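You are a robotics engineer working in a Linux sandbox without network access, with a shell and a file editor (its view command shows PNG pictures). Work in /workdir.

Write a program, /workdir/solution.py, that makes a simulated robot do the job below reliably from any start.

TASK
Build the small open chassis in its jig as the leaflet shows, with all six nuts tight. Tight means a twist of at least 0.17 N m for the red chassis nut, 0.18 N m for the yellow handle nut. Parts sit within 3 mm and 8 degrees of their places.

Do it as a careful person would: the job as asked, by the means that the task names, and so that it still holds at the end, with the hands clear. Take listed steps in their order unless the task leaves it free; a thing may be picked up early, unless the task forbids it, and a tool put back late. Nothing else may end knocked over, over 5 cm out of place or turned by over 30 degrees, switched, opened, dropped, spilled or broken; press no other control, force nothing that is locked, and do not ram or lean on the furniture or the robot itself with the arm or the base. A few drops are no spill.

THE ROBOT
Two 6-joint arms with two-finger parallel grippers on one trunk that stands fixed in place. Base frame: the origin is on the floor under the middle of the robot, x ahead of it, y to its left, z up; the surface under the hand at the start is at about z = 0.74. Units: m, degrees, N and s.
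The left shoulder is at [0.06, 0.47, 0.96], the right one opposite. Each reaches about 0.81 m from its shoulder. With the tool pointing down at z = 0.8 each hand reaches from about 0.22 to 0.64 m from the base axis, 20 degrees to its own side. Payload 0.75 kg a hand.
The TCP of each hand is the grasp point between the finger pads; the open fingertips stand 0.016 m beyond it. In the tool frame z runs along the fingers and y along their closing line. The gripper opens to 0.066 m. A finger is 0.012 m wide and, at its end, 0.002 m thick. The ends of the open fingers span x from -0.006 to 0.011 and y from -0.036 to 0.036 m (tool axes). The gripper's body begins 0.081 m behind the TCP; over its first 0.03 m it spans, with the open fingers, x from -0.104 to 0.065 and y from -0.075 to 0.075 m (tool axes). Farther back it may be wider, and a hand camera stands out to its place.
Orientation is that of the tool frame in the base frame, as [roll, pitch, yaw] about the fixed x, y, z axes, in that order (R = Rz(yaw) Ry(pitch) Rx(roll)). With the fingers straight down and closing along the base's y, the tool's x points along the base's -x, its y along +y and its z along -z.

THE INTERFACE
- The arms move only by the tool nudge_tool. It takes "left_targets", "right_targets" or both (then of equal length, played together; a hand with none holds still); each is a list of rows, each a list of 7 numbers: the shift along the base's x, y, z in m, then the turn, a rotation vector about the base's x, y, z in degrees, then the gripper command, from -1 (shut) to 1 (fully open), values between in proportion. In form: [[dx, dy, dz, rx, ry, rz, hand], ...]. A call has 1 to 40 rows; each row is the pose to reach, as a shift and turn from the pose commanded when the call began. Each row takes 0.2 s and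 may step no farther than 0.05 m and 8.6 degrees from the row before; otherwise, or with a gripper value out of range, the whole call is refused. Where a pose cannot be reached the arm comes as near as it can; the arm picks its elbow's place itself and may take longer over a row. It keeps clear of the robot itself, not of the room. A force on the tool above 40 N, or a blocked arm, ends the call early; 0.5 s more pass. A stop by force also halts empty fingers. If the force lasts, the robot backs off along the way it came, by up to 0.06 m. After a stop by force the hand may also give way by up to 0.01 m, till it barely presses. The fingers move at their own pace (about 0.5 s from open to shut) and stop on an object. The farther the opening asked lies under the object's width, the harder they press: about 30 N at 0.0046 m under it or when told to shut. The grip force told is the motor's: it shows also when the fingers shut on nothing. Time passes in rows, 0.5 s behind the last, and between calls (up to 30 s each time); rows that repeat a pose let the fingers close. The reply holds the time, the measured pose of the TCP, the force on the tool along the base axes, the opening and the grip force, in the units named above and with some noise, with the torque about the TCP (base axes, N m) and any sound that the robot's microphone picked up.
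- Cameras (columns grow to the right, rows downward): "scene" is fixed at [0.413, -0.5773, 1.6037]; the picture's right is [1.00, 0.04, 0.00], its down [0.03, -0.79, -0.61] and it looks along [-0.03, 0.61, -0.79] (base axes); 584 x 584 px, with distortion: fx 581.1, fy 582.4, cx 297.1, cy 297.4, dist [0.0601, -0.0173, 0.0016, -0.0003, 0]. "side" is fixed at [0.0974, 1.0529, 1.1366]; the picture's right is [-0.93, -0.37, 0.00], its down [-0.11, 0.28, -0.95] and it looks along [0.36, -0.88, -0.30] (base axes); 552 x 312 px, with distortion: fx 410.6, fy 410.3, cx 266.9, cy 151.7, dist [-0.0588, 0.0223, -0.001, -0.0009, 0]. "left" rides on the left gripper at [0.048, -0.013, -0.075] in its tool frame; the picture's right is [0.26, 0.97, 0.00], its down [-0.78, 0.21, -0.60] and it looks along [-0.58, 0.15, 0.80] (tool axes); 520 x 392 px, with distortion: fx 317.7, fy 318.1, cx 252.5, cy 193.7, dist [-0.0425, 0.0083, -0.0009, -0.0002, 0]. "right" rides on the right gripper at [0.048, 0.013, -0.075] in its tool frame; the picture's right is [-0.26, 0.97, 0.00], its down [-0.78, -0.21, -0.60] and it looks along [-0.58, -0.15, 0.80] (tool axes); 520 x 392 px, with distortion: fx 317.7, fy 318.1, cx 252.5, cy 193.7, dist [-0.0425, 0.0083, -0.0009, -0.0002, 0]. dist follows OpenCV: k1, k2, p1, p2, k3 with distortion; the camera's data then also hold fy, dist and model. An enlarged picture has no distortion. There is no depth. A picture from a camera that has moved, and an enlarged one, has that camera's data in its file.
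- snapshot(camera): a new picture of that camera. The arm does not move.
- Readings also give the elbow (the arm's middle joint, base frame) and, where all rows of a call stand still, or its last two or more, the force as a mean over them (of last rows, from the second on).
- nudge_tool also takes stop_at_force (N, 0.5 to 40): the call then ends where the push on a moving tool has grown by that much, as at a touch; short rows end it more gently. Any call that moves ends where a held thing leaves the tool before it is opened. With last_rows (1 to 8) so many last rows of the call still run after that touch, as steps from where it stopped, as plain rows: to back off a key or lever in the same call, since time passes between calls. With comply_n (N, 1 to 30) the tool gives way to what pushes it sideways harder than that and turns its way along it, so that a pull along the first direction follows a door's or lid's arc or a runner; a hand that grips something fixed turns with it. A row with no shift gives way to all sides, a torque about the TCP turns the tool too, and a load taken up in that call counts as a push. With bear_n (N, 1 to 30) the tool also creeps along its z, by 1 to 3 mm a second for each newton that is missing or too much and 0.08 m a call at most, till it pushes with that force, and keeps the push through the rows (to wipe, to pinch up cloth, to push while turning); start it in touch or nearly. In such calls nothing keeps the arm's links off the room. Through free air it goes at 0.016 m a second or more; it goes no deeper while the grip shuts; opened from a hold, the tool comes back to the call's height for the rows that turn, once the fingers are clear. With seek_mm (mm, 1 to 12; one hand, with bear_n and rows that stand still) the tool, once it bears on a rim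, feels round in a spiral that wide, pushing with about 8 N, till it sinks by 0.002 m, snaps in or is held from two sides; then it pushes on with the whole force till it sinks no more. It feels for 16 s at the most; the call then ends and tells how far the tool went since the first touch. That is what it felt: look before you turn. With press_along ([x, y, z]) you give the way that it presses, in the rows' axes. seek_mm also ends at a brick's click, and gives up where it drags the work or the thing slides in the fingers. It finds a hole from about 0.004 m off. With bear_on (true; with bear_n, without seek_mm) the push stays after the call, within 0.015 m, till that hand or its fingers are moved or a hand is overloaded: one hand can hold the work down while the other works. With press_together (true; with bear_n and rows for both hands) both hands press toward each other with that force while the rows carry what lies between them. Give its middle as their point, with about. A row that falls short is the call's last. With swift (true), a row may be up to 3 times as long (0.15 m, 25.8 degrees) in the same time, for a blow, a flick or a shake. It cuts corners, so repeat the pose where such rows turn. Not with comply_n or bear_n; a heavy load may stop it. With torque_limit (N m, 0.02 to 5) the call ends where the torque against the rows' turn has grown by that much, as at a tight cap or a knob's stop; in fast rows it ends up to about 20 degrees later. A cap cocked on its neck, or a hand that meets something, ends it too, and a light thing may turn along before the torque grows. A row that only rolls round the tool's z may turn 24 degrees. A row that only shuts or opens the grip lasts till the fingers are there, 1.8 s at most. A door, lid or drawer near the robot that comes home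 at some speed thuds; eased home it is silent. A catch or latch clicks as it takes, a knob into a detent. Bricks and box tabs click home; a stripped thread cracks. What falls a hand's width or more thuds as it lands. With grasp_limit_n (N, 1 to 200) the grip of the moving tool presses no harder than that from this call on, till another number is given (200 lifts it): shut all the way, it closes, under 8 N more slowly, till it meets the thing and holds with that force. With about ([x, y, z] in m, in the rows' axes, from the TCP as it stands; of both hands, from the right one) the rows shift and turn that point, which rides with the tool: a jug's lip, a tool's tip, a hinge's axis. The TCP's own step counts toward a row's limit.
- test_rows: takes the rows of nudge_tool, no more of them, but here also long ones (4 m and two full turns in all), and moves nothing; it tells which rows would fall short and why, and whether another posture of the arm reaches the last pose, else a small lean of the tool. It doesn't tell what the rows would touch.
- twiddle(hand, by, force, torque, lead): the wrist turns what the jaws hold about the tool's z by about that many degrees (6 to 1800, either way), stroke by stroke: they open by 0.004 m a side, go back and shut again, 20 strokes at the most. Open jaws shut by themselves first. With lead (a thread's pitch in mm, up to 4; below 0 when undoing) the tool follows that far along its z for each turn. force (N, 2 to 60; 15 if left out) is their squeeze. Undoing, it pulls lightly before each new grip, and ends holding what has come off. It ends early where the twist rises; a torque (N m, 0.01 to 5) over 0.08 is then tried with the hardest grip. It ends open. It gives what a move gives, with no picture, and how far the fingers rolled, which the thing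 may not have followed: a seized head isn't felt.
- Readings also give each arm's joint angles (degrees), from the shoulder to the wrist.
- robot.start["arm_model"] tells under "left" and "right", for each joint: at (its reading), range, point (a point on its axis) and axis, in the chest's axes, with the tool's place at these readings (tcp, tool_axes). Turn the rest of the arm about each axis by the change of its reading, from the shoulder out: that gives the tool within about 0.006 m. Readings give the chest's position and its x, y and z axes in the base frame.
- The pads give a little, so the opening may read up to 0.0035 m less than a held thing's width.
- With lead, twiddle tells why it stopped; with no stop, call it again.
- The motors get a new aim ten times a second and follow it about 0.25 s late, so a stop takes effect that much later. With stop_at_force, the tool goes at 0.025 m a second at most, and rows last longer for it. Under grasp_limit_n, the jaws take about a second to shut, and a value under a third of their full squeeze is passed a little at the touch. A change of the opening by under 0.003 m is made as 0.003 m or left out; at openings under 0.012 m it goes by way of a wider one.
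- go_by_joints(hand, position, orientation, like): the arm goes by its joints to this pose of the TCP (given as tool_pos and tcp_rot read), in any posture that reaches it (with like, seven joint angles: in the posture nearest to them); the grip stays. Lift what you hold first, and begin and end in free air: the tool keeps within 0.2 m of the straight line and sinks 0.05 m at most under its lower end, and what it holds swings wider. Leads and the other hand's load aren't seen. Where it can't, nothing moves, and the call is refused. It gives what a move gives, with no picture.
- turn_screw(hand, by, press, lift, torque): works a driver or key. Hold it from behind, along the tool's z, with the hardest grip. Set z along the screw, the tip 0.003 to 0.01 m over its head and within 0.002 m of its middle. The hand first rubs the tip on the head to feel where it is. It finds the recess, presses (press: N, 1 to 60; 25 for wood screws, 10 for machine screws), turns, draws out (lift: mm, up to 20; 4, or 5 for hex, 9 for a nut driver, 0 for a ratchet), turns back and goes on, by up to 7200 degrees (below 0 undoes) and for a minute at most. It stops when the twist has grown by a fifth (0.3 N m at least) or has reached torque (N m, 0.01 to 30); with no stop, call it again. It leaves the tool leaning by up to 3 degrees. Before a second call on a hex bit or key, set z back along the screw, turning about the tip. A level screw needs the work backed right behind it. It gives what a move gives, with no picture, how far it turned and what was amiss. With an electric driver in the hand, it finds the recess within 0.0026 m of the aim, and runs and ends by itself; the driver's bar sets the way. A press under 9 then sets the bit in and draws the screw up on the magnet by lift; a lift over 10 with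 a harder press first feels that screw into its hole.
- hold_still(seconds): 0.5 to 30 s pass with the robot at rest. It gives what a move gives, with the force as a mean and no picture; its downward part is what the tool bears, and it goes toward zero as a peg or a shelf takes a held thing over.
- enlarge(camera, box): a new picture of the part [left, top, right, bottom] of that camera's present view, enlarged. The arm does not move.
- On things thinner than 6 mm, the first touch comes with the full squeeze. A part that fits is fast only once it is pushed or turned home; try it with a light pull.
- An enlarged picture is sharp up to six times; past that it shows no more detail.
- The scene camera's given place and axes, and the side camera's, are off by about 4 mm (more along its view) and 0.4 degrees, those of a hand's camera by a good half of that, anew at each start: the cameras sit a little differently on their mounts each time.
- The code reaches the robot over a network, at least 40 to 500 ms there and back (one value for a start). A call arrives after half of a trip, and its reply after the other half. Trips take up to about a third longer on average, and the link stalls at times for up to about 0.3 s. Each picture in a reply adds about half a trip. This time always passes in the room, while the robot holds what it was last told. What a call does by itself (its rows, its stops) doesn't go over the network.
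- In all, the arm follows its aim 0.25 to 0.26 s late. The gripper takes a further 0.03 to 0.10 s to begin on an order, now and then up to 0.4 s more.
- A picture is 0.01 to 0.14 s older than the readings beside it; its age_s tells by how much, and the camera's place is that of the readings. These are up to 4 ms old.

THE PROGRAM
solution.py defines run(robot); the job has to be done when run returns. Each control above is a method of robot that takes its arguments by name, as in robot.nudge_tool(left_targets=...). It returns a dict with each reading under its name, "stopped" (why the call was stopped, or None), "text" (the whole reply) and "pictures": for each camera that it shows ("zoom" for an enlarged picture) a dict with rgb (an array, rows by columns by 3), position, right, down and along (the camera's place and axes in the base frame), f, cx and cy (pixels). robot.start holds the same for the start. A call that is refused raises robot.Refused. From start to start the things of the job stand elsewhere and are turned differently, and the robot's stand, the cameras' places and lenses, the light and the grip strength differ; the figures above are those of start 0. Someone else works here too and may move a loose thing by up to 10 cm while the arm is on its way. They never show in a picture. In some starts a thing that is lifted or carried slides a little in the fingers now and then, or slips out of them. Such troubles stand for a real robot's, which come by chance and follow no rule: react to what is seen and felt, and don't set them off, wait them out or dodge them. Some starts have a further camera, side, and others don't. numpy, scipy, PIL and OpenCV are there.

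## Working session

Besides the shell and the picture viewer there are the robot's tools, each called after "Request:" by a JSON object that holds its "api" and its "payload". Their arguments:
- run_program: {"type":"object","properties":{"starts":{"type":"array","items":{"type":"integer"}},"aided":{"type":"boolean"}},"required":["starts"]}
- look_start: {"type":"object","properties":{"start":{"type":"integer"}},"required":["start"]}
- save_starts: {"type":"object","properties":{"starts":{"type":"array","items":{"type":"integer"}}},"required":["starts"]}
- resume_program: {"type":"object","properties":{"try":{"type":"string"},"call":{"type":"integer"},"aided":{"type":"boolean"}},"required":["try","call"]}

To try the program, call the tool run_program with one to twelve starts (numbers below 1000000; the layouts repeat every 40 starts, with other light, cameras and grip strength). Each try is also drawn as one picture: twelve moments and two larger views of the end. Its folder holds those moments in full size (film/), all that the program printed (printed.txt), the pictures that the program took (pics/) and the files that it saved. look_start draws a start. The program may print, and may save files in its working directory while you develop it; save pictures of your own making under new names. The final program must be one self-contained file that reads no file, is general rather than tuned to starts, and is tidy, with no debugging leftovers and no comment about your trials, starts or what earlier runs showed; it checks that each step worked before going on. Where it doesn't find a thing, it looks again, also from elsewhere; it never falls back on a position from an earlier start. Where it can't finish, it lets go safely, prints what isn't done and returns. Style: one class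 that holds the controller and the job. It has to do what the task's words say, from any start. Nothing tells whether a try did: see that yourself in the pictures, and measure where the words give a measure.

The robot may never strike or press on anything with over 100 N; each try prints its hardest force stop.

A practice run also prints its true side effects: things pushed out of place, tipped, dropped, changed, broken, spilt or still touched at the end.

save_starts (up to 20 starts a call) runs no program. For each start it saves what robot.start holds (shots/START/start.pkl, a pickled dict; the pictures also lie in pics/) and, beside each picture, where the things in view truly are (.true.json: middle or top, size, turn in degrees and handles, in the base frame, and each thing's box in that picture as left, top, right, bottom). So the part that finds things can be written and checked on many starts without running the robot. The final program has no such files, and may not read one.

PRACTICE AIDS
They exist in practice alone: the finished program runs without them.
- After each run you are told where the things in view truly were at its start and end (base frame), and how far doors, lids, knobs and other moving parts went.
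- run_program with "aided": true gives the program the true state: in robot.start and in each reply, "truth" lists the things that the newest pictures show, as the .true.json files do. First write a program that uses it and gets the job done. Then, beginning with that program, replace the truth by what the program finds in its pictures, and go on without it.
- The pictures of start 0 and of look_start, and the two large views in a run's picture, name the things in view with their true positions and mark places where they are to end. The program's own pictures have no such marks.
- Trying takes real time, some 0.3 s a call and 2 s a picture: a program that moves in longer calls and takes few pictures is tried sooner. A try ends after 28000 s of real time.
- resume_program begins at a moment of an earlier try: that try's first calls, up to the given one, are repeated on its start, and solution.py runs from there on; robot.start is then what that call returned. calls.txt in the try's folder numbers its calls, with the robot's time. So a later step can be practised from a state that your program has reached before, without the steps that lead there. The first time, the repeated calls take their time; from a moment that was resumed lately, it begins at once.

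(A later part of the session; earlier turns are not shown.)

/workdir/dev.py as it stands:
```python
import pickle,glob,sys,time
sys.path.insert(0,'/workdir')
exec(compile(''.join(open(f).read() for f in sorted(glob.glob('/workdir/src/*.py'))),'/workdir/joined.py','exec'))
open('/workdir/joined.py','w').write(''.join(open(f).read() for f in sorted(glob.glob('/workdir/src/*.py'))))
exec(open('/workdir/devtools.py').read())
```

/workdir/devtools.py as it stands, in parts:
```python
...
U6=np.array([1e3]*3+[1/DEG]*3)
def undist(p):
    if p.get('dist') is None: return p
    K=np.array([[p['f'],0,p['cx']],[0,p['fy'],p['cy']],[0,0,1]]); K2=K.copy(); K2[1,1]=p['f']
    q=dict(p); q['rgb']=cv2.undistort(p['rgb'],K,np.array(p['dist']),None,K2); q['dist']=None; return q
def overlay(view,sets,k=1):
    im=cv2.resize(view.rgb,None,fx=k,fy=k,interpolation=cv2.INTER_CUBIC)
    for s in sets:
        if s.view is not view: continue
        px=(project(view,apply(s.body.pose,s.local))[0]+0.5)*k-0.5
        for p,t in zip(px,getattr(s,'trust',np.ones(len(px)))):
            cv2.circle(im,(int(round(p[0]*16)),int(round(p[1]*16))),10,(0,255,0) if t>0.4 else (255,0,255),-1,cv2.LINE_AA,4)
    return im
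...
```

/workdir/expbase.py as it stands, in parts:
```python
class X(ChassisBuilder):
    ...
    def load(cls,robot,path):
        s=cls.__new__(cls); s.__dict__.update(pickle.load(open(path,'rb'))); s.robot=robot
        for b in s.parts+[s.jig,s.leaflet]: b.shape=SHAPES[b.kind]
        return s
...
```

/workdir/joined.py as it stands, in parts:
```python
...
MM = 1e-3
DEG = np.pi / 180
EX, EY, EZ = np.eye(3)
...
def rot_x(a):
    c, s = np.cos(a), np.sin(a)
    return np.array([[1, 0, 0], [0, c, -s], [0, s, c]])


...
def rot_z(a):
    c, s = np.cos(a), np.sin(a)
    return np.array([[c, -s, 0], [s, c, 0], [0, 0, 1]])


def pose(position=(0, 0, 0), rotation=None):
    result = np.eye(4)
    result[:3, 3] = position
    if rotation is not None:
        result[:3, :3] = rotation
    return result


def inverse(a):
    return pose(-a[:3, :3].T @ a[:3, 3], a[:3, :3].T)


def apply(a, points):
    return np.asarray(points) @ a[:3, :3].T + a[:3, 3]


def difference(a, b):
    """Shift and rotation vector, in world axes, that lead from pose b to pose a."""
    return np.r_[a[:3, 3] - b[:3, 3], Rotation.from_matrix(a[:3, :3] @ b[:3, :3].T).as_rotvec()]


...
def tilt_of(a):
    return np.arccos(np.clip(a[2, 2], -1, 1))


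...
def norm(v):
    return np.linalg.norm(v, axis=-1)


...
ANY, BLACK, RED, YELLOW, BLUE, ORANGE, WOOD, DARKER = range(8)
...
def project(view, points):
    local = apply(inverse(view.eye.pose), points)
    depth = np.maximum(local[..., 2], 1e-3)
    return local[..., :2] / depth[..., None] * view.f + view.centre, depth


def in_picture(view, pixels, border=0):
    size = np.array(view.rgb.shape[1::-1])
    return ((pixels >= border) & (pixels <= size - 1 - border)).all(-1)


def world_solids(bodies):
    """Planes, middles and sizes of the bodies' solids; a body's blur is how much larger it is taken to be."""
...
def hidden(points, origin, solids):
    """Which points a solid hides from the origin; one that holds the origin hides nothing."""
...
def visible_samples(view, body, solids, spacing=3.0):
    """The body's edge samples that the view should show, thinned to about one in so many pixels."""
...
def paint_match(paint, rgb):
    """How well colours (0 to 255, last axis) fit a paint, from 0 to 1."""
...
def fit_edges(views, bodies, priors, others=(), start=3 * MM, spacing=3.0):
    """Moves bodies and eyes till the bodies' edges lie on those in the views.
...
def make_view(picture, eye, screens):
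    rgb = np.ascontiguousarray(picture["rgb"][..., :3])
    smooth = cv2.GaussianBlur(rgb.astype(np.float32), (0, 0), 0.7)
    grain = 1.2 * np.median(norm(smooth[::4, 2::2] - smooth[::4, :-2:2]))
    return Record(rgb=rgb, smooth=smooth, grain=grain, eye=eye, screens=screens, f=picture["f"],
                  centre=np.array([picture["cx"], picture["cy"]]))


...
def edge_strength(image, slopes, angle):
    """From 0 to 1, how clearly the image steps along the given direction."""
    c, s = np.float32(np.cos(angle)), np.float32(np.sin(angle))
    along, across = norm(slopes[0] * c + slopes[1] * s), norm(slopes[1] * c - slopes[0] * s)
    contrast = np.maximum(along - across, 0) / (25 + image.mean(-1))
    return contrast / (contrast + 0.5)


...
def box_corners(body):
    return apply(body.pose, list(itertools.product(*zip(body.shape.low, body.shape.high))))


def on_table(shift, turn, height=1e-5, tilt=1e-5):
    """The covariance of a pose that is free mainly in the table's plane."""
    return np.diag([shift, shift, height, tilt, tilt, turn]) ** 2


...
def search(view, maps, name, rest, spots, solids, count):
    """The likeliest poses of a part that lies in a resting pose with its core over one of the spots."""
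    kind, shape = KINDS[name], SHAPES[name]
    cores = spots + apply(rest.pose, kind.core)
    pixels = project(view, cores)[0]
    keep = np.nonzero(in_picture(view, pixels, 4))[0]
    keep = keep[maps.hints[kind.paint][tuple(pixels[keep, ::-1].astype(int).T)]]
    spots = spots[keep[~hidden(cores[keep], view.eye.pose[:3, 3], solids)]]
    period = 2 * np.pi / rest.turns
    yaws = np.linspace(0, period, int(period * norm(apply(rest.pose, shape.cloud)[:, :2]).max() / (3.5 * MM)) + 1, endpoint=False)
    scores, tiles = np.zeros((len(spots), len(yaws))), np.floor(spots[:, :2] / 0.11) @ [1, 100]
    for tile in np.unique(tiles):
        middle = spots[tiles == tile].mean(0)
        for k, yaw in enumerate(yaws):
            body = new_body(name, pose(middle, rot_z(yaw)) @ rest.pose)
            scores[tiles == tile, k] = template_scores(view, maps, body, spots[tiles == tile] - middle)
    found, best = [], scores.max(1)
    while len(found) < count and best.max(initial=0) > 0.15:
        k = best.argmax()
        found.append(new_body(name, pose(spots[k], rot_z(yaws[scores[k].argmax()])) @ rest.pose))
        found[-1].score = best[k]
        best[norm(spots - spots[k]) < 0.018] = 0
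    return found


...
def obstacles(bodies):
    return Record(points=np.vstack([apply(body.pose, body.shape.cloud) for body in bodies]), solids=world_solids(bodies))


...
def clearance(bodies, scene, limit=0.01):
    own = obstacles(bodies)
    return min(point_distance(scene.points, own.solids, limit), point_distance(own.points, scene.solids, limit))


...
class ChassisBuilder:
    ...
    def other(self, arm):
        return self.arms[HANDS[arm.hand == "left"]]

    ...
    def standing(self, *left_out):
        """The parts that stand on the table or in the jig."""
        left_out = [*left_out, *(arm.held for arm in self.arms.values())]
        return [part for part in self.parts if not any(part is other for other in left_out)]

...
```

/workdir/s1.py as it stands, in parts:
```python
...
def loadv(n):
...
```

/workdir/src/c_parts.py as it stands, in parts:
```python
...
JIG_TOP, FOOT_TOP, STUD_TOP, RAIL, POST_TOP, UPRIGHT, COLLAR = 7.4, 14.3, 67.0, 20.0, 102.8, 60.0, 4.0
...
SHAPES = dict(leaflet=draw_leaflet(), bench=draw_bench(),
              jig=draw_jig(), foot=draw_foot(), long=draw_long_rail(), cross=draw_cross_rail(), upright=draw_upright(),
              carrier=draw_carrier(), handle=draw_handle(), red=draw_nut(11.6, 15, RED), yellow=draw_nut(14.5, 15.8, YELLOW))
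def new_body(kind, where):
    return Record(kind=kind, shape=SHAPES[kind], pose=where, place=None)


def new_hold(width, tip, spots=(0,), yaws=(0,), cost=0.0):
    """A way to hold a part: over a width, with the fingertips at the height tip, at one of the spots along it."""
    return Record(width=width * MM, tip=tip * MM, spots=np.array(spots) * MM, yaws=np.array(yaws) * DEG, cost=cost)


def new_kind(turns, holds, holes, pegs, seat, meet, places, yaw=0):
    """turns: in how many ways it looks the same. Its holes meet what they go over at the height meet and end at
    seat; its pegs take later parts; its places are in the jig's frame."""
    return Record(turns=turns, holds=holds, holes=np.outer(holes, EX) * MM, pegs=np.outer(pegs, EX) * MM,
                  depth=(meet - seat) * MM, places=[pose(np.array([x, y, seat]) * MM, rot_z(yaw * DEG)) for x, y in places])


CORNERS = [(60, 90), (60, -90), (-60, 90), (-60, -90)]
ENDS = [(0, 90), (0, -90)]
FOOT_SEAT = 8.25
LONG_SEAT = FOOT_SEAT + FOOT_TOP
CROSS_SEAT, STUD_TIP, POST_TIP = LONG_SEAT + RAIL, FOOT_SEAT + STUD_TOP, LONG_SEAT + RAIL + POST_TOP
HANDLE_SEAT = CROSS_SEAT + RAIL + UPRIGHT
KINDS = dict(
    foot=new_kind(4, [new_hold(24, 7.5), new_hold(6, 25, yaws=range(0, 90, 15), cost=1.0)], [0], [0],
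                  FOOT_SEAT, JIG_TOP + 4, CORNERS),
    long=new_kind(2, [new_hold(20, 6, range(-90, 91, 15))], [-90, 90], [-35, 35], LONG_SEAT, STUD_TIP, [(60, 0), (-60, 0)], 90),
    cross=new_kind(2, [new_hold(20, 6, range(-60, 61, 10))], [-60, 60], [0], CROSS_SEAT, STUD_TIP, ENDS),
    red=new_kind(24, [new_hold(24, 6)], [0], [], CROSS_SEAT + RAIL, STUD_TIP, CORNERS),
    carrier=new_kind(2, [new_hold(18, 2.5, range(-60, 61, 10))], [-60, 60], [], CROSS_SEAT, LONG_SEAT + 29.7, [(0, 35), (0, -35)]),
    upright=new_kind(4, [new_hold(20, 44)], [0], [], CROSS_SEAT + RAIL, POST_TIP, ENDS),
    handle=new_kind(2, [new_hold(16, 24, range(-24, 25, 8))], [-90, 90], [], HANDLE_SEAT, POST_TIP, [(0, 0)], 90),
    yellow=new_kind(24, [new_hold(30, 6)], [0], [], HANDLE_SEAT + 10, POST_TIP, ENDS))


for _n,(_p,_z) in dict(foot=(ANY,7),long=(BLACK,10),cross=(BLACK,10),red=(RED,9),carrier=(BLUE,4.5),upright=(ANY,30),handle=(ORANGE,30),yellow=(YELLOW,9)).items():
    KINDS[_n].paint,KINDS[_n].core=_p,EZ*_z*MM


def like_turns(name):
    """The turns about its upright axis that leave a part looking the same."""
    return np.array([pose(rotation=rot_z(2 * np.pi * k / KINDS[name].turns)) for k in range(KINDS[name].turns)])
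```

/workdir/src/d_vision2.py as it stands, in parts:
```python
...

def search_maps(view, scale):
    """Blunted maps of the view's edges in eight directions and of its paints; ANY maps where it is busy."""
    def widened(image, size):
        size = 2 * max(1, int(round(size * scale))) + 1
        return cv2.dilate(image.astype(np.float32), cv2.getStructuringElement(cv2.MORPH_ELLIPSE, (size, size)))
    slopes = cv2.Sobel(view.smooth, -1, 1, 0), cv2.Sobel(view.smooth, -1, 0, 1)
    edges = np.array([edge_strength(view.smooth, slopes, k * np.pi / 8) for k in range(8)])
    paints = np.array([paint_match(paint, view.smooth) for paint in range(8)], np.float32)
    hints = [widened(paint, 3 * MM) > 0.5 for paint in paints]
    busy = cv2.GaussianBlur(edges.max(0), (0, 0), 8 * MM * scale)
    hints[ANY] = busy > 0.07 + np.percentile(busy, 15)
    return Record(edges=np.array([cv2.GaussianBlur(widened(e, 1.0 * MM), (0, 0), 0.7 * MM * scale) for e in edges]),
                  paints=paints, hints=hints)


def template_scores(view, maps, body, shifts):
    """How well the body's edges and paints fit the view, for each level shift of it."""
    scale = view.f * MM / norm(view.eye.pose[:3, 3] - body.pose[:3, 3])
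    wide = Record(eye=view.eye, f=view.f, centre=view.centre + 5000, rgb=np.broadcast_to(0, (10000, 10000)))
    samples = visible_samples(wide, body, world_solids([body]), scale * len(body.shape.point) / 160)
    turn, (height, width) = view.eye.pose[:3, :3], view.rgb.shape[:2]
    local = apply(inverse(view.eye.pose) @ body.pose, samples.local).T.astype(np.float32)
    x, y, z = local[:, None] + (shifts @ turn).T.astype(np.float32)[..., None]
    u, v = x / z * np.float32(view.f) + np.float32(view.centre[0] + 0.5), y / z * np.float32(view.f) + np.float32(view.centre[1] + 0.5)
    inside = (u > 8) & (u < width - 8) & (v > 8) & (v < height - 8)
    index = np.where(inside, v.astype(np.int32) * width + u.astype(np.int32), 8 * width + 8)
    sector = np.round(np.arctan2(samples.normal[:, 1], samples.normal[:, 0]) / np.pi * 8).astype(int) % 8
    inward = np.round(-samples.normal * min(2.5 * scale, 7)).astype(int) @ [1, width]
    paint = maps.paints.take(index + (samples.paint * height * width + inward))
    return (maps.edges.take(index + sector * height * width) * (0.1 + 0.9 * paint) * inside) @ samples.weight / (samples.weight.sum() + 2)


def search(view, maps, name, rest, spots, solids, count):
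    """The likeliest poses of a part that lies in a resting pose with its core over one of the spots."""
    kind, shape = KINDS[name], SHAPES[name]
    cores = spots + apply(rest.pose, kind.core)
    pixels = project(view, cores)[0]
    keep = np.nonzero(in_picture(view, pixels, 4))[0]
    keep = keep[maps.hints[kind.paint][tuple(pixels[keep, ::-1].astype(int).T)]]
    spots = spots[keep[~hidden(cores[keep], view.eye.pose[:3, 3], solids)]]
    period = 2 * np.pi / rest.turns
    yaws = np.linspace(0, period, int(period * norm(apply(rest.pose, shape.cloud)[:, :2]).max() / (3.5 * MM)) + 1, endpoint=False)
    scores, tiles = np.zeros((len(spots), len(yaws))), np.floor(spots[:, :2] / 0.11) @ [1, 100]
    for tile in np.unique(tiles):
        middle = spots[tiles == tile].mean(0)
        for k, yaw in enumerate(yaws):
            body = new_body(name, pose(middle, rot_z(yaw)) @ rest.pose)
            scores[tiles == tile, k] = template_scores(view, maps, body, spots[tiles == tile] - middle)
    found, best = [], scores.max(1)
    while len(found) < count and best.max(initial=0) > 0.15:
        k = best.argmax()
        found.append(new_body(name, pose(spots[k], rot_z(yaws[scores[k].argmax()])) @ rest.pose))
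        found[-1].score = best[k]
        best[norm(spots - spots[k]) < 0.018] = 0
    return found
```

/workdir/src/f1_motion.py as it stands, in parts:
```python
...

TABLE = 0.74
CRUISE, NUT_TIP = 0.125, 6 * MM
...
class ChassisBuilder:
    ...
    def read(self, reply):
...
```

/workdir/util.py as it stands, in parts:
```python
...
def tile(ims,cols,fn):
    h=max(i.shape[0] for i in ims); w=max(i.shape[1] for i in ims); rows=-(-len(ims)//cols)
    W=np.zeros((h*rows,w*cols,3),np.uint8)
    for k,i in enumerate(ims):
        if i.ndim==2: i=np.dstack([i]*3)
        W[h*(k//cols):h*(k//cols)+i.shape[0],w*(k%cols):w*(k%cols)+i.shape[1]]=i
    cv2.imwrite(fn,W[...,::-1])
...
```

```bash
cd /workdir && python3 - <<'EOF'
p='/workdir/src/c_parts.py'; t=open(p).read()
a=t.index('def new_hold('); 
t=t[:a]+'''def new_hold(width, tip, spots=(0,), yaws=(0,), cost=0.0):
    """A way to hold a part: over a width, with the fingertips at the height tip, at one of the spots along it."""
    return Record(width=width * MM, tip=tip * MM, spots=np.array(spots) * MM, yaws=np.array(yaws) * DEG, cost=cost)


def new_kind(name, title, paint, core, turns, holds, holes, pegs, seat, meet, places, yaw=0, rolls=(90,)):
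    """core: the height of a point amid its paint. turns: in how many ways it looks the same. Its holes meet what
    they go over at the height meet and end at seat; its pegs take later parts; its places are in the jig's frame.
    Its rests are the ways it can lie, upright first and then rolled about its length."""
    rests = []
    for roll in (0, *rolls):
        turned = pose(rotation=rot_x(roll * DEG))
        turned[:3, 3] = -apply(turned, EZ * core * MM) * [1, 1, 0] - EZ * apply(turned, SHAPES[name].cloud)[:, 2].min()
        rests.append(Record(pose=turned, turns=1 if roll % 180 else turns))
    return Record(title=title, paint=paint, core=EZ * core * MM, turns=turns, holds=holds, rests=rests,
                  holes=np.outer(holes, EX) * MM, pegs=np.outer(pegs, EX) * MM, depth=(meet - seat) * MM,
                  places=[pose(np.array([x, y, seat]) * MM, rot_z(yaw * DEG)) for x, y in places])


CORNERS = [(60, 90), (60, -90), (-60, 90), (-60, -90)]
ENDS = [(0, 90), (0, -90)]
FOOT_SEAT = 8.25
LONG_SEAT = FOOT_SEAT + FOOT_TOP
CROSS_SEAT, STUD_TIP, POST_TIP = LONG_SEAT + RAIL, FOOT_SEAT + STUD_TOP, LONG_SEAT + RAIL + POST_TOP
FRAME_TOP = CROSS_SEAT + RAIL
HANDLE_SEAT = FRAME_TOP + UPRIGHT
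KINDS = {name: new_kind(name, *facts) for name, facts in dict(
    foot=("foot", ANY, 7, 4, [new_hold(24, 7.5), new_hold(6, 25, yaws=range(0, 90, 15), cost=1.0)], [0], [0],
          FOOT_SEAT, JIG_TOP + 4, CORNERS),
    long=("long rail", BLACK, 10, 2, [new_hold(20, 6, range(-90, 91, 15))], [-90, 90], [-35, 35],
          LONG_SEAT, STUD_TIP, [(60, 0), (-60, 0)], 90),
    cross=("cross rail", BLACK, 10, 2, [new_hold(20, 6, range(-60, 61, 10))], [-60, 60], [0], CROSS_SEAT, STUD_TIP, ENDS),
    red=("red nut", RED, 9, 24, [new_hold(24, 6)], [0], [], FRAME_TOP, STUD_TIP, CORNERS, 0, (30, 90, 180)),
    carrier=("board carrier", BLUE, 4.5, 2, [new_hold(18, 2.5, range(-60, 61, 10))], [-60, 60], [],
             CROSS_SEAT, LONG_SEAT + 29.7, [(0, 35), (0, -35)], 0, (90, 130, 180)),
    upright=("upright", ANY, 30, 4, [new_hold(20, 44)], [0], [], FRAME_TOP, POST_TIP, ENDS),
    handle=("handle", ORANGE, 30, 2, [new_hold(16, 24, range(-24, 25, 8))], [-90, 90], [],
            HANDLE_SEAT, POST_TIP, [(0, 0)], 90, (90, 180)),
    yellow=("yellow nut", YELLOW, 9, 24, [new_hold(30, 6)], [0], [], HANDLE_SEAT + 10, POST_TIP, ENDS, 0, (23, 90, 180))).items()}


def like_turns(name):
    """The turns about its upright axis that leave a part looking the same."""
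    return np.array([pose(rotation=rot_z(2 * np.pi * k / KINDS[name].turns)) for k in range(KINDS[name].turns)])


def core_of(part):
    return apply(part.pose, KINDS[part.kind].core)


'''
open(p,'w').write(t)
p='/workdir/src/d_vision2.py'; t=open(p).read()
t=t.replace("def search(view, maps, name, rest, spots, solids, count):","def search(view, name, rest, spots, solids, count):")
t=t.replace("def search_maps(view, scale):","def search_maps(view, scale):").replace("def template_scores(view, maps, body, shifts):","def template_scores(view, body, shifts):")
t=t.replace("maps.paints.take","view.maps.paints.take").replace("(maps.edges.take","(view.maps.edges.take").replace("keep[maps.hints","keep[view.maps.hints").replace("template_scores(view, maps, body, spots","template_scores(view, body, spots")
t=t.replace("best.max(initial=0) > 0.15","best.max(initial=0) > 0.33").replace("found[-1].score = best[k]","found[-1].score, found[-1].view = best[k], view")
t+='''def agreement(views, part, others):
    """How well a part matches in all the views that should show it, each of which may be a little off."""
    seen, weight = 0.0, 10.0
    for view in views:
        if in_picture(view, project(view, box_corners(part))[0]).any():
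            twin = new_body(part.kind, part.pose)
            sets = fit_edges([view], [twin], [(twin, part.pose, on_table(1.5 * MM, 1.5 * DEG))], others, 2 * MM)
            seen, weight = seen + twin.seen, weight + sum(samples.weight.sum() for samples in sets)
    return seen / weight


'''
open(p,'w').write(t)
EOF
cat > src/f2b_survey.py <<'EOF'
    # ------------------------------------------------------------ finding the parts

    def missing(self, name):
        return len(KINDS[name].places) - sum(part.kind == name for part in self.parts)

    def table_spots(self, step):
        """Points of the table's top round the jig, with those over the jig laid on its plate."""
        x, y = (grid.ravel() for grid in np.meshgrid(np.arange(-0.225, 0.305, step), np.arange(-0.53, 0.53, step)))
        return apply(self.jig.pose, np.c_[x, y, ((np.abs(x) < 0.09) & (np.abs(y) < 0.125)) * JIG_TOP * MM])

    def candidates(self, view, spots, toppled):
        """Where the view suggests that missing parts lie."""
        spots = spots[in_picture(view, project(view, spots)[0], -60)]
        if not len(spots):
            return []
        view.maps = search_maps(view, view.f / np.median(project(view, spots)[1]))
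        solids = world_solids([self.leaflet, *view.screens, *self.standing()])
        found = [part for name, kind in KINDS.items() if self.missing(name) for rest in kind.rests[:4 if toppled else 1]
                 for part in search(view, name, rest, spots, solids, self.missing(name) + 2)]
        for part in found:
            fit_edges([view], [part], [(part, part.pose, on_table(3 * MM, 4 * DEG))], [self.leaflet], 2 * MM)
        view.maps = None
        return [part for part in found if part.match > 0.4]

    def adopt(self, candidates, views):
        """Takes the candidates that the views agree on for parts, the surest first; they then explain their edges."""
        distinct = []
        for part in sorted(candidates, key=lambda part: -part.score * part.match):
            if all(other.kind != part.kind or norm(core_of(other) - core_of(part)) > 8 * MM
                   or abs(tilt_of(other.pose) - tilt_of(part.pose)) > 10 * DEG for other in distinct):
                part.worth, part.judged = np.inf, None
                distinct.append(part)
        while distinct:
            part = distinct.pop(int(np.argmax([part.worth for part in distinct])))
            if not self.missing(part.kind) or clearance([part], obstacles([self.leaflet] + self.standing())) < -2 * MM:
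                continue
            if part.judged == len(self.parts):
                self.parts.append(new_body(part.kind, part.pose))
                self.parts[-1].worth = part.worth
                continue
            masks = [Record(shape=other.shape, pose=other.pose, blur=1.5 * MM) for other in self.standing()]
            part.worth, part.judged = agreement(views, part, [self.leaflet] + masks), len(self.parts)
            if part.worth > FOUND:
                distinct.append(part)

EOF
sed -i 's/^TABLE = 0.74/TABLE, FOUND = 0.74, 0.3/' src/f1_motion.py
cat > s3.py <<'EOF'
from s1 import *
for n in map(int,sys.argv[1:]):
    s,V,T=loadv(n); t0=time.time(); s.parts=[]
    spots=s.table_spots(.0025); spots=spots[spots[:,2]<.741]
    C=[c for v in V for c in s.candidates(v,spots,False)]; t1=time.time()
    s.adopt(C,V)
    D=[min([(p.pose-t.pose)[:2,3] for t in T if t.kind==p.kind] or [np.ones(2)],key=norm) for p in s.parts]; off=np.median([d for d in D if norm(d)<.03],0)
    print(n,len(C),round(t1-t0),round(time.time()-t1),len(s.parts),' '.join(f'{p.kind[:3]}{p.worth*100:.0f}'+('' if norm(d-off)<.006 or p.kind in('red','yellow') else f'!!{norm(d-off)*1e3:.0f}') for p,d in zip(s.parts,D)),flush=True)
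EOF
export OMP_NUM_THREADS=1 OPENBLAS_NUM_THREADS=1; (python3 s3.py 0 2 3 4 5 7 & python3 s3.py 9 12 13 14 15 17; wait)
```

```text
0 114 39 5 19 car75 car73 foo72 lon72 yel71 lon70 cro70 cro70 han69 foo69 upr69 red68 foo67 red67 red66 yel65 foo64 red62 upr50
9 137 47 7 19 han75 car75 upr74 lon72 yel71 red71 red70 cro70 lon70 cro69 upr69 foo69 car69 foo69 foo68 yel68 red68 foo68 red65
2 157 51 9 19 car77 foo73 car73 foo72 yel71 red71 red71 foo70 lon70 han70 yel70 cro70 red69 upr69 cro68 red66 lon69 foo48!!424 upr31!!22
12 150 49 7 19 car78 car76 foo72 upr71 upr71 red71 red71 red70 yel70 han70 cro69 lon69 lon69 cro69 foo68 red68 yel66 foo65 foo63
3 143 43 6 19 car76 car75 lon72 lon71 upr71 yel71 red70 upr70 foo70 han70 cro69 red69 foo69 foo69 cro68 red66 yel65 red64 foo64
13 124 40 5 19 car76 car74 yel73 red72 yel72 upr72 upr71 han71 red70 cro70 lon69 lon69 foo68 red68 cro68 foo67 red67 foo66 foo66
4 120 33 6 17 car72 red72 upr71 lon70 foo70 han70 lon69 yel69 cro69 red69 foo69 cro67 foo63 red61 car61 red58 upr49
14 140 33 5 18 yel73 lon72 car71 lon71 yel71 cro71 car71 han71 cro70 red69 red69 foo69 foo69 foo68 foo68 upr68 red68 red67
15 162 36 6 19 car76 lon75 lon75 car73 han72 red72 yel72 upr71 cro70 red70 red70 yel69 cro69 upr68 foo68 foo67 red67 foo66 foo65
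5 148 39 7 19 lon74 lon74 upr73 car73 upr72 cro72 cro72 foo70 red68 foo67 foo67 car67 red66 foo65 red64 red64 yel62 han59 yel59
7 130 42 5 19 car75 car74 lon73 lon73 upr72 upr72 yel70 red70 foo69 red69 han69 foo68 cro68 red67 cro67 foo66 red66 yel66 foo70
17 160 46 8 19 upr74 car73 car73 red73 yel73 red72 upr72 red70 han70 cro69 yel68 red68 lon68 lon67 cro68 foo65 foo65 foo64 foo63
```

```bash
cd /workdir && cat > s4.py <<'EOF'
from s1 import *
ims=[]
for n,off in ((0,[-4.4,-5.7]),(4,[-4.8,.8]),(2,[-6.5,-3.7])):
    s,V,T=loadv(n)
    for t in T:
        if t.kind!='upright': continue
        out=[]
        for iv,v in enumerate(V):
            b=new_body('upright',pose(np.r_[off,0]*MM)@t.pose); px=project(v,box_corners(b))[0]
            if not in_picture(v,px).all(): continue
            sets=fit_edges([v],[b],[(b,b.pose,on_table(3*MM,4*DEG))],[s.leaflet],3*MM)
            if b.seen<3: continue
            out.append(f'v{iv} m{b.match:.2f} {difference(b.pose,t.pose)[[0,1,5]]*U6[[0,1,5]]}')
            c=px.mean(0).astype(int); im=np.pad(overlay(v,sets,3),((150,150),(150,150),(0,0))); raw=np.pad(cv2.resize(v.rgb,None,fx=3,fy=3,interpolation=cv2.INTER_CUBIC),((150,150),(150,150),(0,0)))
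            ims.append(im[3*c[1]:3*c[1]+300,3*c[0]+50:3*c[0]+250])
        print(n,t.pose[:2,3],out)
tile(ims,7,'pics/up.jpg')
EOF
python3 s4.py
```

```text
0 [0.32 0.46] ['v3 m0.71 [-6.4  -6.5  -0.37]', 'v4 m0.73 [-6.34 -6.55 -0.19]', 'v6 m0.66 [-6.19 -5.89 -0.65]', 'v8 m0.66 [-6.34 -5.49 -0.31]']
0 [0.62 0.41] ['v5 m0.71 [-5.61 -4.25  0.24]', 'v7 m0.50 [-3.62 -4.08 -1.45]']
4 [0.35 0.43] ['v3 m0.69 [-4.12  1.24  0.6 ]', 'v4 m0.70 [-4.03  1.18  0.44]', 'v8 m0.67 [-4.06  1.39  1.18]']
4 [0.34 0.32] ['v3 m0.71 [-4.3   1.13  0.67]', 'v4 m0.71 [-4.18  1.16  0.77]', 'v5 m0.71 [-4.28  1.11  0.76]', 'v6 m0.66 [-4.29  2.03  0.65]', 'v8 m0.68 [-4.13  1.28  0.36]']
2 [0.7  0.24] ['v7 m0.64 [-4.9  -2.9  -0.41]']
2 [0.41 0.14] ['v0 m0.69 [-6.43 -3.55 -0.19]', 'v1 m0.67 [-6.38 -3.4  -0.45]', 'v3 m0.68 [-6.44 -3.74 -0.39]', 'v4 m0.68 [-6.37 -3.74 -0.57]', 'v5 m0.68 [-6.4  -3.73 -0.49]', 'v6 m0.67 [-5.84 -2.9  -0.27]']
```

View /workdir/pics/up.jpg

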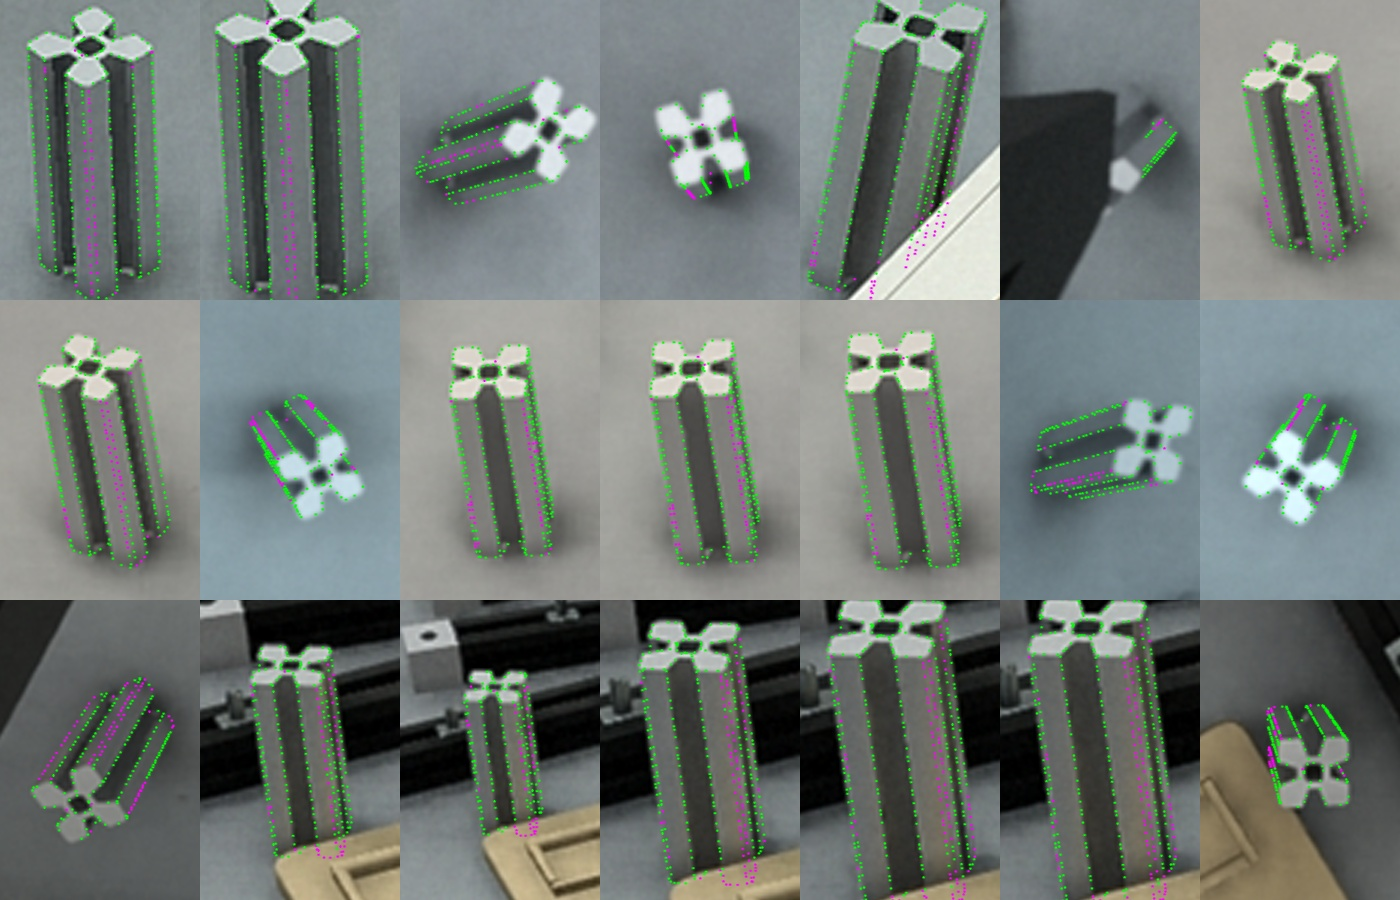

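```bash
cd /workdir && cat > src/d_vision2.py <<'EOF'
# ---------------------------------------------------------------- searching for parts

def search_maps(view, scale):
    """Sharp and blunt maps of the view's edges in eight directions, maps of its paints, and hints where to search."""
    def widened(image, size):
        size = 2 * max(1, int(round(size * scale))) + 1
        return cv2.dilate(image.astype(np.float32), cv2.getStructuringElement(cv2.MORPH_ELLIPSE, (size, size)))
    slopes = cv2.Sobel(view.smooth, -1, 1, 0), cv2.Sobel(view.smooth, -1, 0, 1)
    edges = np.array([edge_strength(view.smooth, slopes, k * np.pi / 8) for k in range(8)])
    paints = np.array([paint_match(paint, view.smooth) for paint in range(8)], np.float32)
    hints = [widened(paint, 3 * MM) > 0.5 for paint in paints]
    busy = cv2.GaussianBlur(edges.max(0), (0, 0), 8 * MM * scale)
    hints[ANY] = busy > 0.07 + np.percentile(busy, 15)
    return Record(sharp=np.array([cv2.GaussianBlur(e, (0, 0), 0.4 * MM * scale) for e in edges]), paints=paints, hints=hints,
                  blunt=np.array([cv2.GaussianBlur(widened(e, MM), (0, 0), 0.7 * MM * scale) for e in edges]))


def template_scores(view, edges, paints, body, shifts):
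    """How well the body's edges and paints fit maps of the view, for each shift of it."""
    scale = view.f * MM / norm(view.eye.pose[:3, 3] - body.pose[:3, 3])
    wide = Record(eye=view.eye, f=view.f, centre=view.centre + 5000, rgb=np.broadcast_to(0, (10000, 10000)))
    samples = visible_samples(wide, body, world_solids([body]), scale * len(body.shape.point) / 200)
    height, width = view.rgb.shape[:2]
    local = apply(inverse(view.eye.pose) @ body.pose, samples.local).T.astype(np.float32)
    x, y, z = local[:, None] + (shifts @ view.eye.pose[:3, :3]).T.astype(np.float32)[..., None]
    u, v = (a / z * np.float32(view.f) + np.float32(centre + 0.5) for a, centre in zip((x, y), view.centre))
    inside = (u > 8) & (u < width - 8) & (v > 8) & (v < height - 8)
    index = np.where(inside, v.astype(np.int32) * width + u.astype(np.int32), 8 * width + 8)
    sector = np.round(np.arctan2(samples.normal[:, 1], samples.normal[:, 0]) / np.pi * 8).astype(int) % 8
    inward = np.round(-samples.normal * min(2.5 * scale, 7)).astype(int) @ [1, width]
    paint = paints.take(index + (samples.paint * height * width + inward))
    fits = edges.take(index + sector * height * width) * (0.1 + 0.9 * paint) * inside
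    return fits @ samples.weight / (samples.weight.sum() + 2)


def level_grid(xs, ys):
    x, y = np.meshgrid(xs, ys)
    return np.c_[x.ravel(), y.ravel(), np.zeros(x.size)]


def yaw_step(part):
    """The turn about its core that moves a part's far end by a millimetre."""
    return MM / norm((apply(part.pose, part.shape.cloud) - core_of(part))[:, :2]).max()


def snap(view, maps, part, span, swing):
    """Shifts a part by up to span and turns it till its end has moved by up to swing, to where it fits the view best."""
    steps, centre, options = np.arange(-span, span + MM / 2, MM), pose(core_of(part)), []
    shifts = level_grid(steps, steps)
    for yaw in np.arange(-swing, swing + MM / 2, 1.5 * MM) / MM * yaw_step(part):
        turned = centre @ pose(rotation=rot_z(yaw)) @ inverse(centre) @ part.pose
        scores = template_scores(view, maps.sharp, maps.paints, new_body(part.kind, turned), shifts)
        options.append((scores.max(), pose(shifts[scores.argmax()]) @ turned))
    part.pose = max(options, key=lambda option: option[0])[1]


def search(view, maps, name, rest, spots, solids, count):
    """The likeliest poses of a part that lies in a resting pose with its core over one of the spots."""
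    cores = spots + apply(rest.pose, KINDS[name].core)
    pixels = project(view, cores)[0]
    keep = np.nonzero(in_picture(view, pixels, 4))[0]
    keep = keep[maps.hints[KINDS[name].paint][tuple(pixels[keep, ::-1].astype(int).T)]]
    spots = spots[keep[~hidden(cores[keep], view.eye.pose[:3, 3], solids)]]
    yaws = np.arange(0, 2 * np.pi / rest.turns, 3.5 * yaw_step(new_body(name, rest.pose)))
    scores, tiles = np.zeros((len(spots), len(yaws))), np.floor(spots[:, :2] / 0.11) @ [1, 100]
    for tile in np.unique(tiles):
        middle = spots[tiles == tile].mean(0)
        for k, yaw in enumerate(yaws):
            body = new_body(name, pose(middle, rot_z(yaw)) @ rest.pose)
            scores[tiles == tile, k] = template_scores(view, maps.blunt, maps.paints, body, spots[tiles == tile] - middle)
    found, best = [], scores.max(1)
    while len(found) < count and best.max(initial=0) > 0.33:
        k = best.argmax()
        found.append(new_body(name, pose(spots[k], rot_z(yaws[scores[k].argmax()])) @ rest.pose))
        snap(view, maps, found[-1], 12 * MM, 10.5 * MM)
        best[norm(spots - spots[k]) < 0.018] = 0
    return found


def agreement(views, part, others):
    """How well a part matches in all the views that should show it, each of which may be a little off."""
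    seen, weight = 0.0, 10.0
    for view in views:
        if in_picture(view, project(view, box_corners(part))[0]).any():
            twin = new_body(part.kind, part.pose)
            sets = fit_edges([view], [twin], [(twin, part.pose, on_table(1.5 * MM, 1.5 * DEG))], others, 2 * MM)
            seen, weight = seen + twin.seen, weight + sum(samples.weight.sum() for samples in sets)
    return seen / weight


EOF
python3 - <<'EOF'
p='/workdir/src/f2b_survey.py'; t=open(p).read()
t=t.replace("view.maps = search_maps","maps = search_maps").replace("search(view, name, rest","search(view, maps, name, rest").replace("        view.maps = None\n","")
t=t.replace("key=lambda part: -part.score * part.match","key=lambda part: -part.match * part.seen / (part.seen + 20)")
t=t.replace("[self.leaflet], 2 * MM)","[self.leaflet], 1.2 * MM)")
open(p,'w').write(t)
p='/workdir/s3.py'; t=open(p).read()
t=t.replace("    spots=s.table","""    L=s.leaflet.pose; ls=[]
    for dy in (-.016,0,.016):
        b=new_body('leaflet',L@pose([0,dy,0])); sets=fit_edges(V,[b],[(b,b.pose,on_table(.015,1*DEG))],start=8*MM,spacing=8); ls.append(b)
    print('  leaflet',[(round(b.match,2),(difference(b.pose,L)*U6)[[0,1,5]].round(1).tolist()) for b in ls],round(time.time()-t0,1)); s.leaflet=max(ls,key=lambda b:b.match)
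    spots=s.table""")
open(p,'w').write(t)
EOF
export OMP_NUM_THREADS=1 OPENBLAS_NUM_THREADS=1; (python3 s3.py 0 2 3 4 5 7 > pics/a.txt & python3 s3.py 9 12 13 14 15 17 > pics/b.txt; wait); cat pics/a.txt pics/b.txt | sed 's/np.float64//g'
```

```text
  leaflet [((0.66), [1.5, 2.5, -0.8]), ((0.66), [1.5, 2.5, -0.8]), ((0.65), [1.4, 2.5, -0.8])] 0.2
0 115 49 5 19 car75 car73 foo72 lon72 upr71 yel70 lon70 cro70 cro70 han69 foo68 upr68 red68 red68 foo67 yel66 red66 foo65 red63
  leaflet [((0.51), [5.0, -29.8, -1.0]), ((0.51), [3.3, 6.6, 0.4]), ((0.51), [3.2, 9.6, 0.5])] 0.3
2 166 67 9 18 car77 foo73 car73 foo72 yel71 red71 red71 red71 yel70 foo70 lon70 han70 cro70 upr69 red68 cro68 lon69 upr61
  leaflet [((0.76), [-6.2, -6.3, -0.4]), ((0.76), [-6.2, -6.3, -0.4]), ((0.76), [-6.2, -6.3, -0.4])] 0.3
3 140 58 6 19 car76 car75 yel72 lon72 red72 red71 lon71 upr71 upr70 foo70 han70 cro69 foo69 foo69 cro68 red67 yel67 red66 foo61
  leaflet [((0.71), [-11.2, -17.4, -0.8]), ((0.71), [-11.2, -17.4, -0.8]), ((0.5), [-9.5, 20.2, -0.1])] 0.3
4 127 45 6 17 red74 red73 car72 upr71 lon70 foo70 yel70 han70 lon69 cro69 foo69 upr68 cro67 foo64 car61 red59 red54
  leaflet [((0.62), [-4.4, -18.6, 1.0]), ((0.62), [-4.4, -18.6, 1.0]), ((0.38), [5.2, 27.5, -2.3])] 0.3
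5 159 54 6 19 lon74 lon74 upr73 car73 upr72 cro72 cro72 foo70 red68 red67 foo67 foo67 car67 red65 foo65 red63 yel63 han59 yel59
  leaflet [((0.63), [-1.2, 7.8, -1.0]), ((0.63), [-1.2, 7.8, -1.0]), ((0.63), [-1.2, 7.8, -1.0])] 0.3
7 138 61 6 19 car75 car74 lon73 lon73 upr72 upr72 red70 foo69 yel69 han69 red68 foo68 cro68 cro67 red66 foo66 red65 yel64 foo70
  leaflet [((0.49), [-1.3, -20.4, -0.8]), ((0.7), [-0.6, 20.6, -1.0]), ((0.69), [-0.5, 20.6, -1.0])] 0.2
9 148 56 7 19 han75 car75 upr74 lon72 yel71 red71 red70 cro70 lon70 cro70 foo69 upr69 foo69 car69 foo68 yel68 red68 foo68 red67
  leaflet [((0.81), [1.3, 5.4, -0.0]), ((0.81), [1.3, 5.4, -0.0]), ((0.81), [1.3, 5.4, -0.0])] 0.3
12 155 62 6 19 car78 car76 foo72 red71 red71 upr71 red71 upr71 han70 cro69 yel69 lon69 lon69 cro69 foo68 red68 yel66 foo65 foo63
  leaflet [((0.64), [-1.2, -10.1, -0.9]), ((0.65), [-1.1, -10.1, -0.9]), ((0.51), [-0.1, -3.0, -2.0])] 0.3
13 131 54 5 19 car76 yel74 car74 red74 yel73 upr72 red71 upr71 han71 cro70 lon69 lon69 red69 cro68 foo67 red67 foo67 foo67 foo67
  leaflet [((0.71), [-5.4, -2.4, -0.7]), ((0.71), [-5.4, -2.4, -0.7]), ((0.63), [-5.3, 7.0, -0.9])] 0.3
14 137 46 5 18 yel73 red73 yel72 lon72 car71 lon71 foo71 cro71 car71 han71 cro70 red69 red69 foo69 foo69 red68 foo68 upr68
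  leaflet [((0.73), [-2.4, -3.2, 0.1]), ((0.74), [-2.4, -3.1, 0.1]), ((0.71), [0.6, -5.5, -0.2])] 0.3
15 163 48 7 19 car76 lon75 lon75 car73 han72 yel72 red71 upr71 yel71 cro70 red69 red69 cro69 upr68 red68 foo68 foo67 foo65 foo64
  leaflet [((0.79), [2.7, -26.9, 0.2]), ((0.55), [6.1, -16.6, -1.3]), ((0.5), [2.4, 20.5, 0.3])] 0.6
17 155 63 7 19 red74 upr74 car73 car73 red73 yel73 upr72 red71 han70 cro69 yel69 red68 lon68 lon67 cro68 foo65 foo64 foo64 foo63
```

```bash
cd /workdir && cat > s5.py <<'EOF'
from s1 import *
ims=[]
for n in (2,5,7,0):
    s,V,T=loadv(n); L=s.leaflet.pose; ls=[]
    r=pickle.load(open(f'shots/{n}/start.pkl','rb')); v=make_view(undist(r['pictures']['scene']),s.eyes['scene'],[])
    for dy in (-.03,-.015,0,.015,.03):
        b=new_body('leaflet',L@pose([0,dy,0])); sets=fit_edges([v],[b],[(b,b.pose,on_table(.015,1*DEG))],start=8*MM); b.sets=sets; ls.append(b)
    b=max(ls,key=lambda b:b.match); print(n,[(round(float(b.match),2),(difference(b.pose,L)*U6)[[0,1,5]].round(1).tolist()) for b in ls])
    ims.append(overlay(v,b.sets))
tile(ims,2,'pics/lf.jpg')
EOF
python3 s5.py
```

```text
2 [(0.79, [4.0, -37.9, 0.5]), (0.42, [4.8, -23.4, -1.7]), (0.54, [3.8, -0.6, 0.5]), (0.54, [3.8, -0.6, 0.5]), (0.49, [3.5, 38.7, 0.5])]
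5 [(0.73, [-4.3, -16.5, 2.1]), (0.73, [-4.3, -16.5, 2.1]), (0.73, [-4.3, -16.5, 2.1]), (0.5, [4.5, 22.2, -1.0]), (0.5, [4.8, 24.5, -1.2])]
7 [(0.56, [-3.5, -22.0, -0.9]), (0.75, [-3.1, 7.8, -1.0]), (0.75, [-3.1, 7.9, -1.0]), (0.75, [-3.1, 7.9, -1.0]), (0.75, [-3.1, 7.9, -1.0])]
0 [(0.53, [0.1, -32.7, 0.2]), (0.76, [-0.3, 6.0, 0.2]), (0.76, [-0.3, 6.0, 0.2]), (0.76, [-0.2, 6.0, 0.2]), (0.65, [-0.1, 12.4, -0.4])]
```

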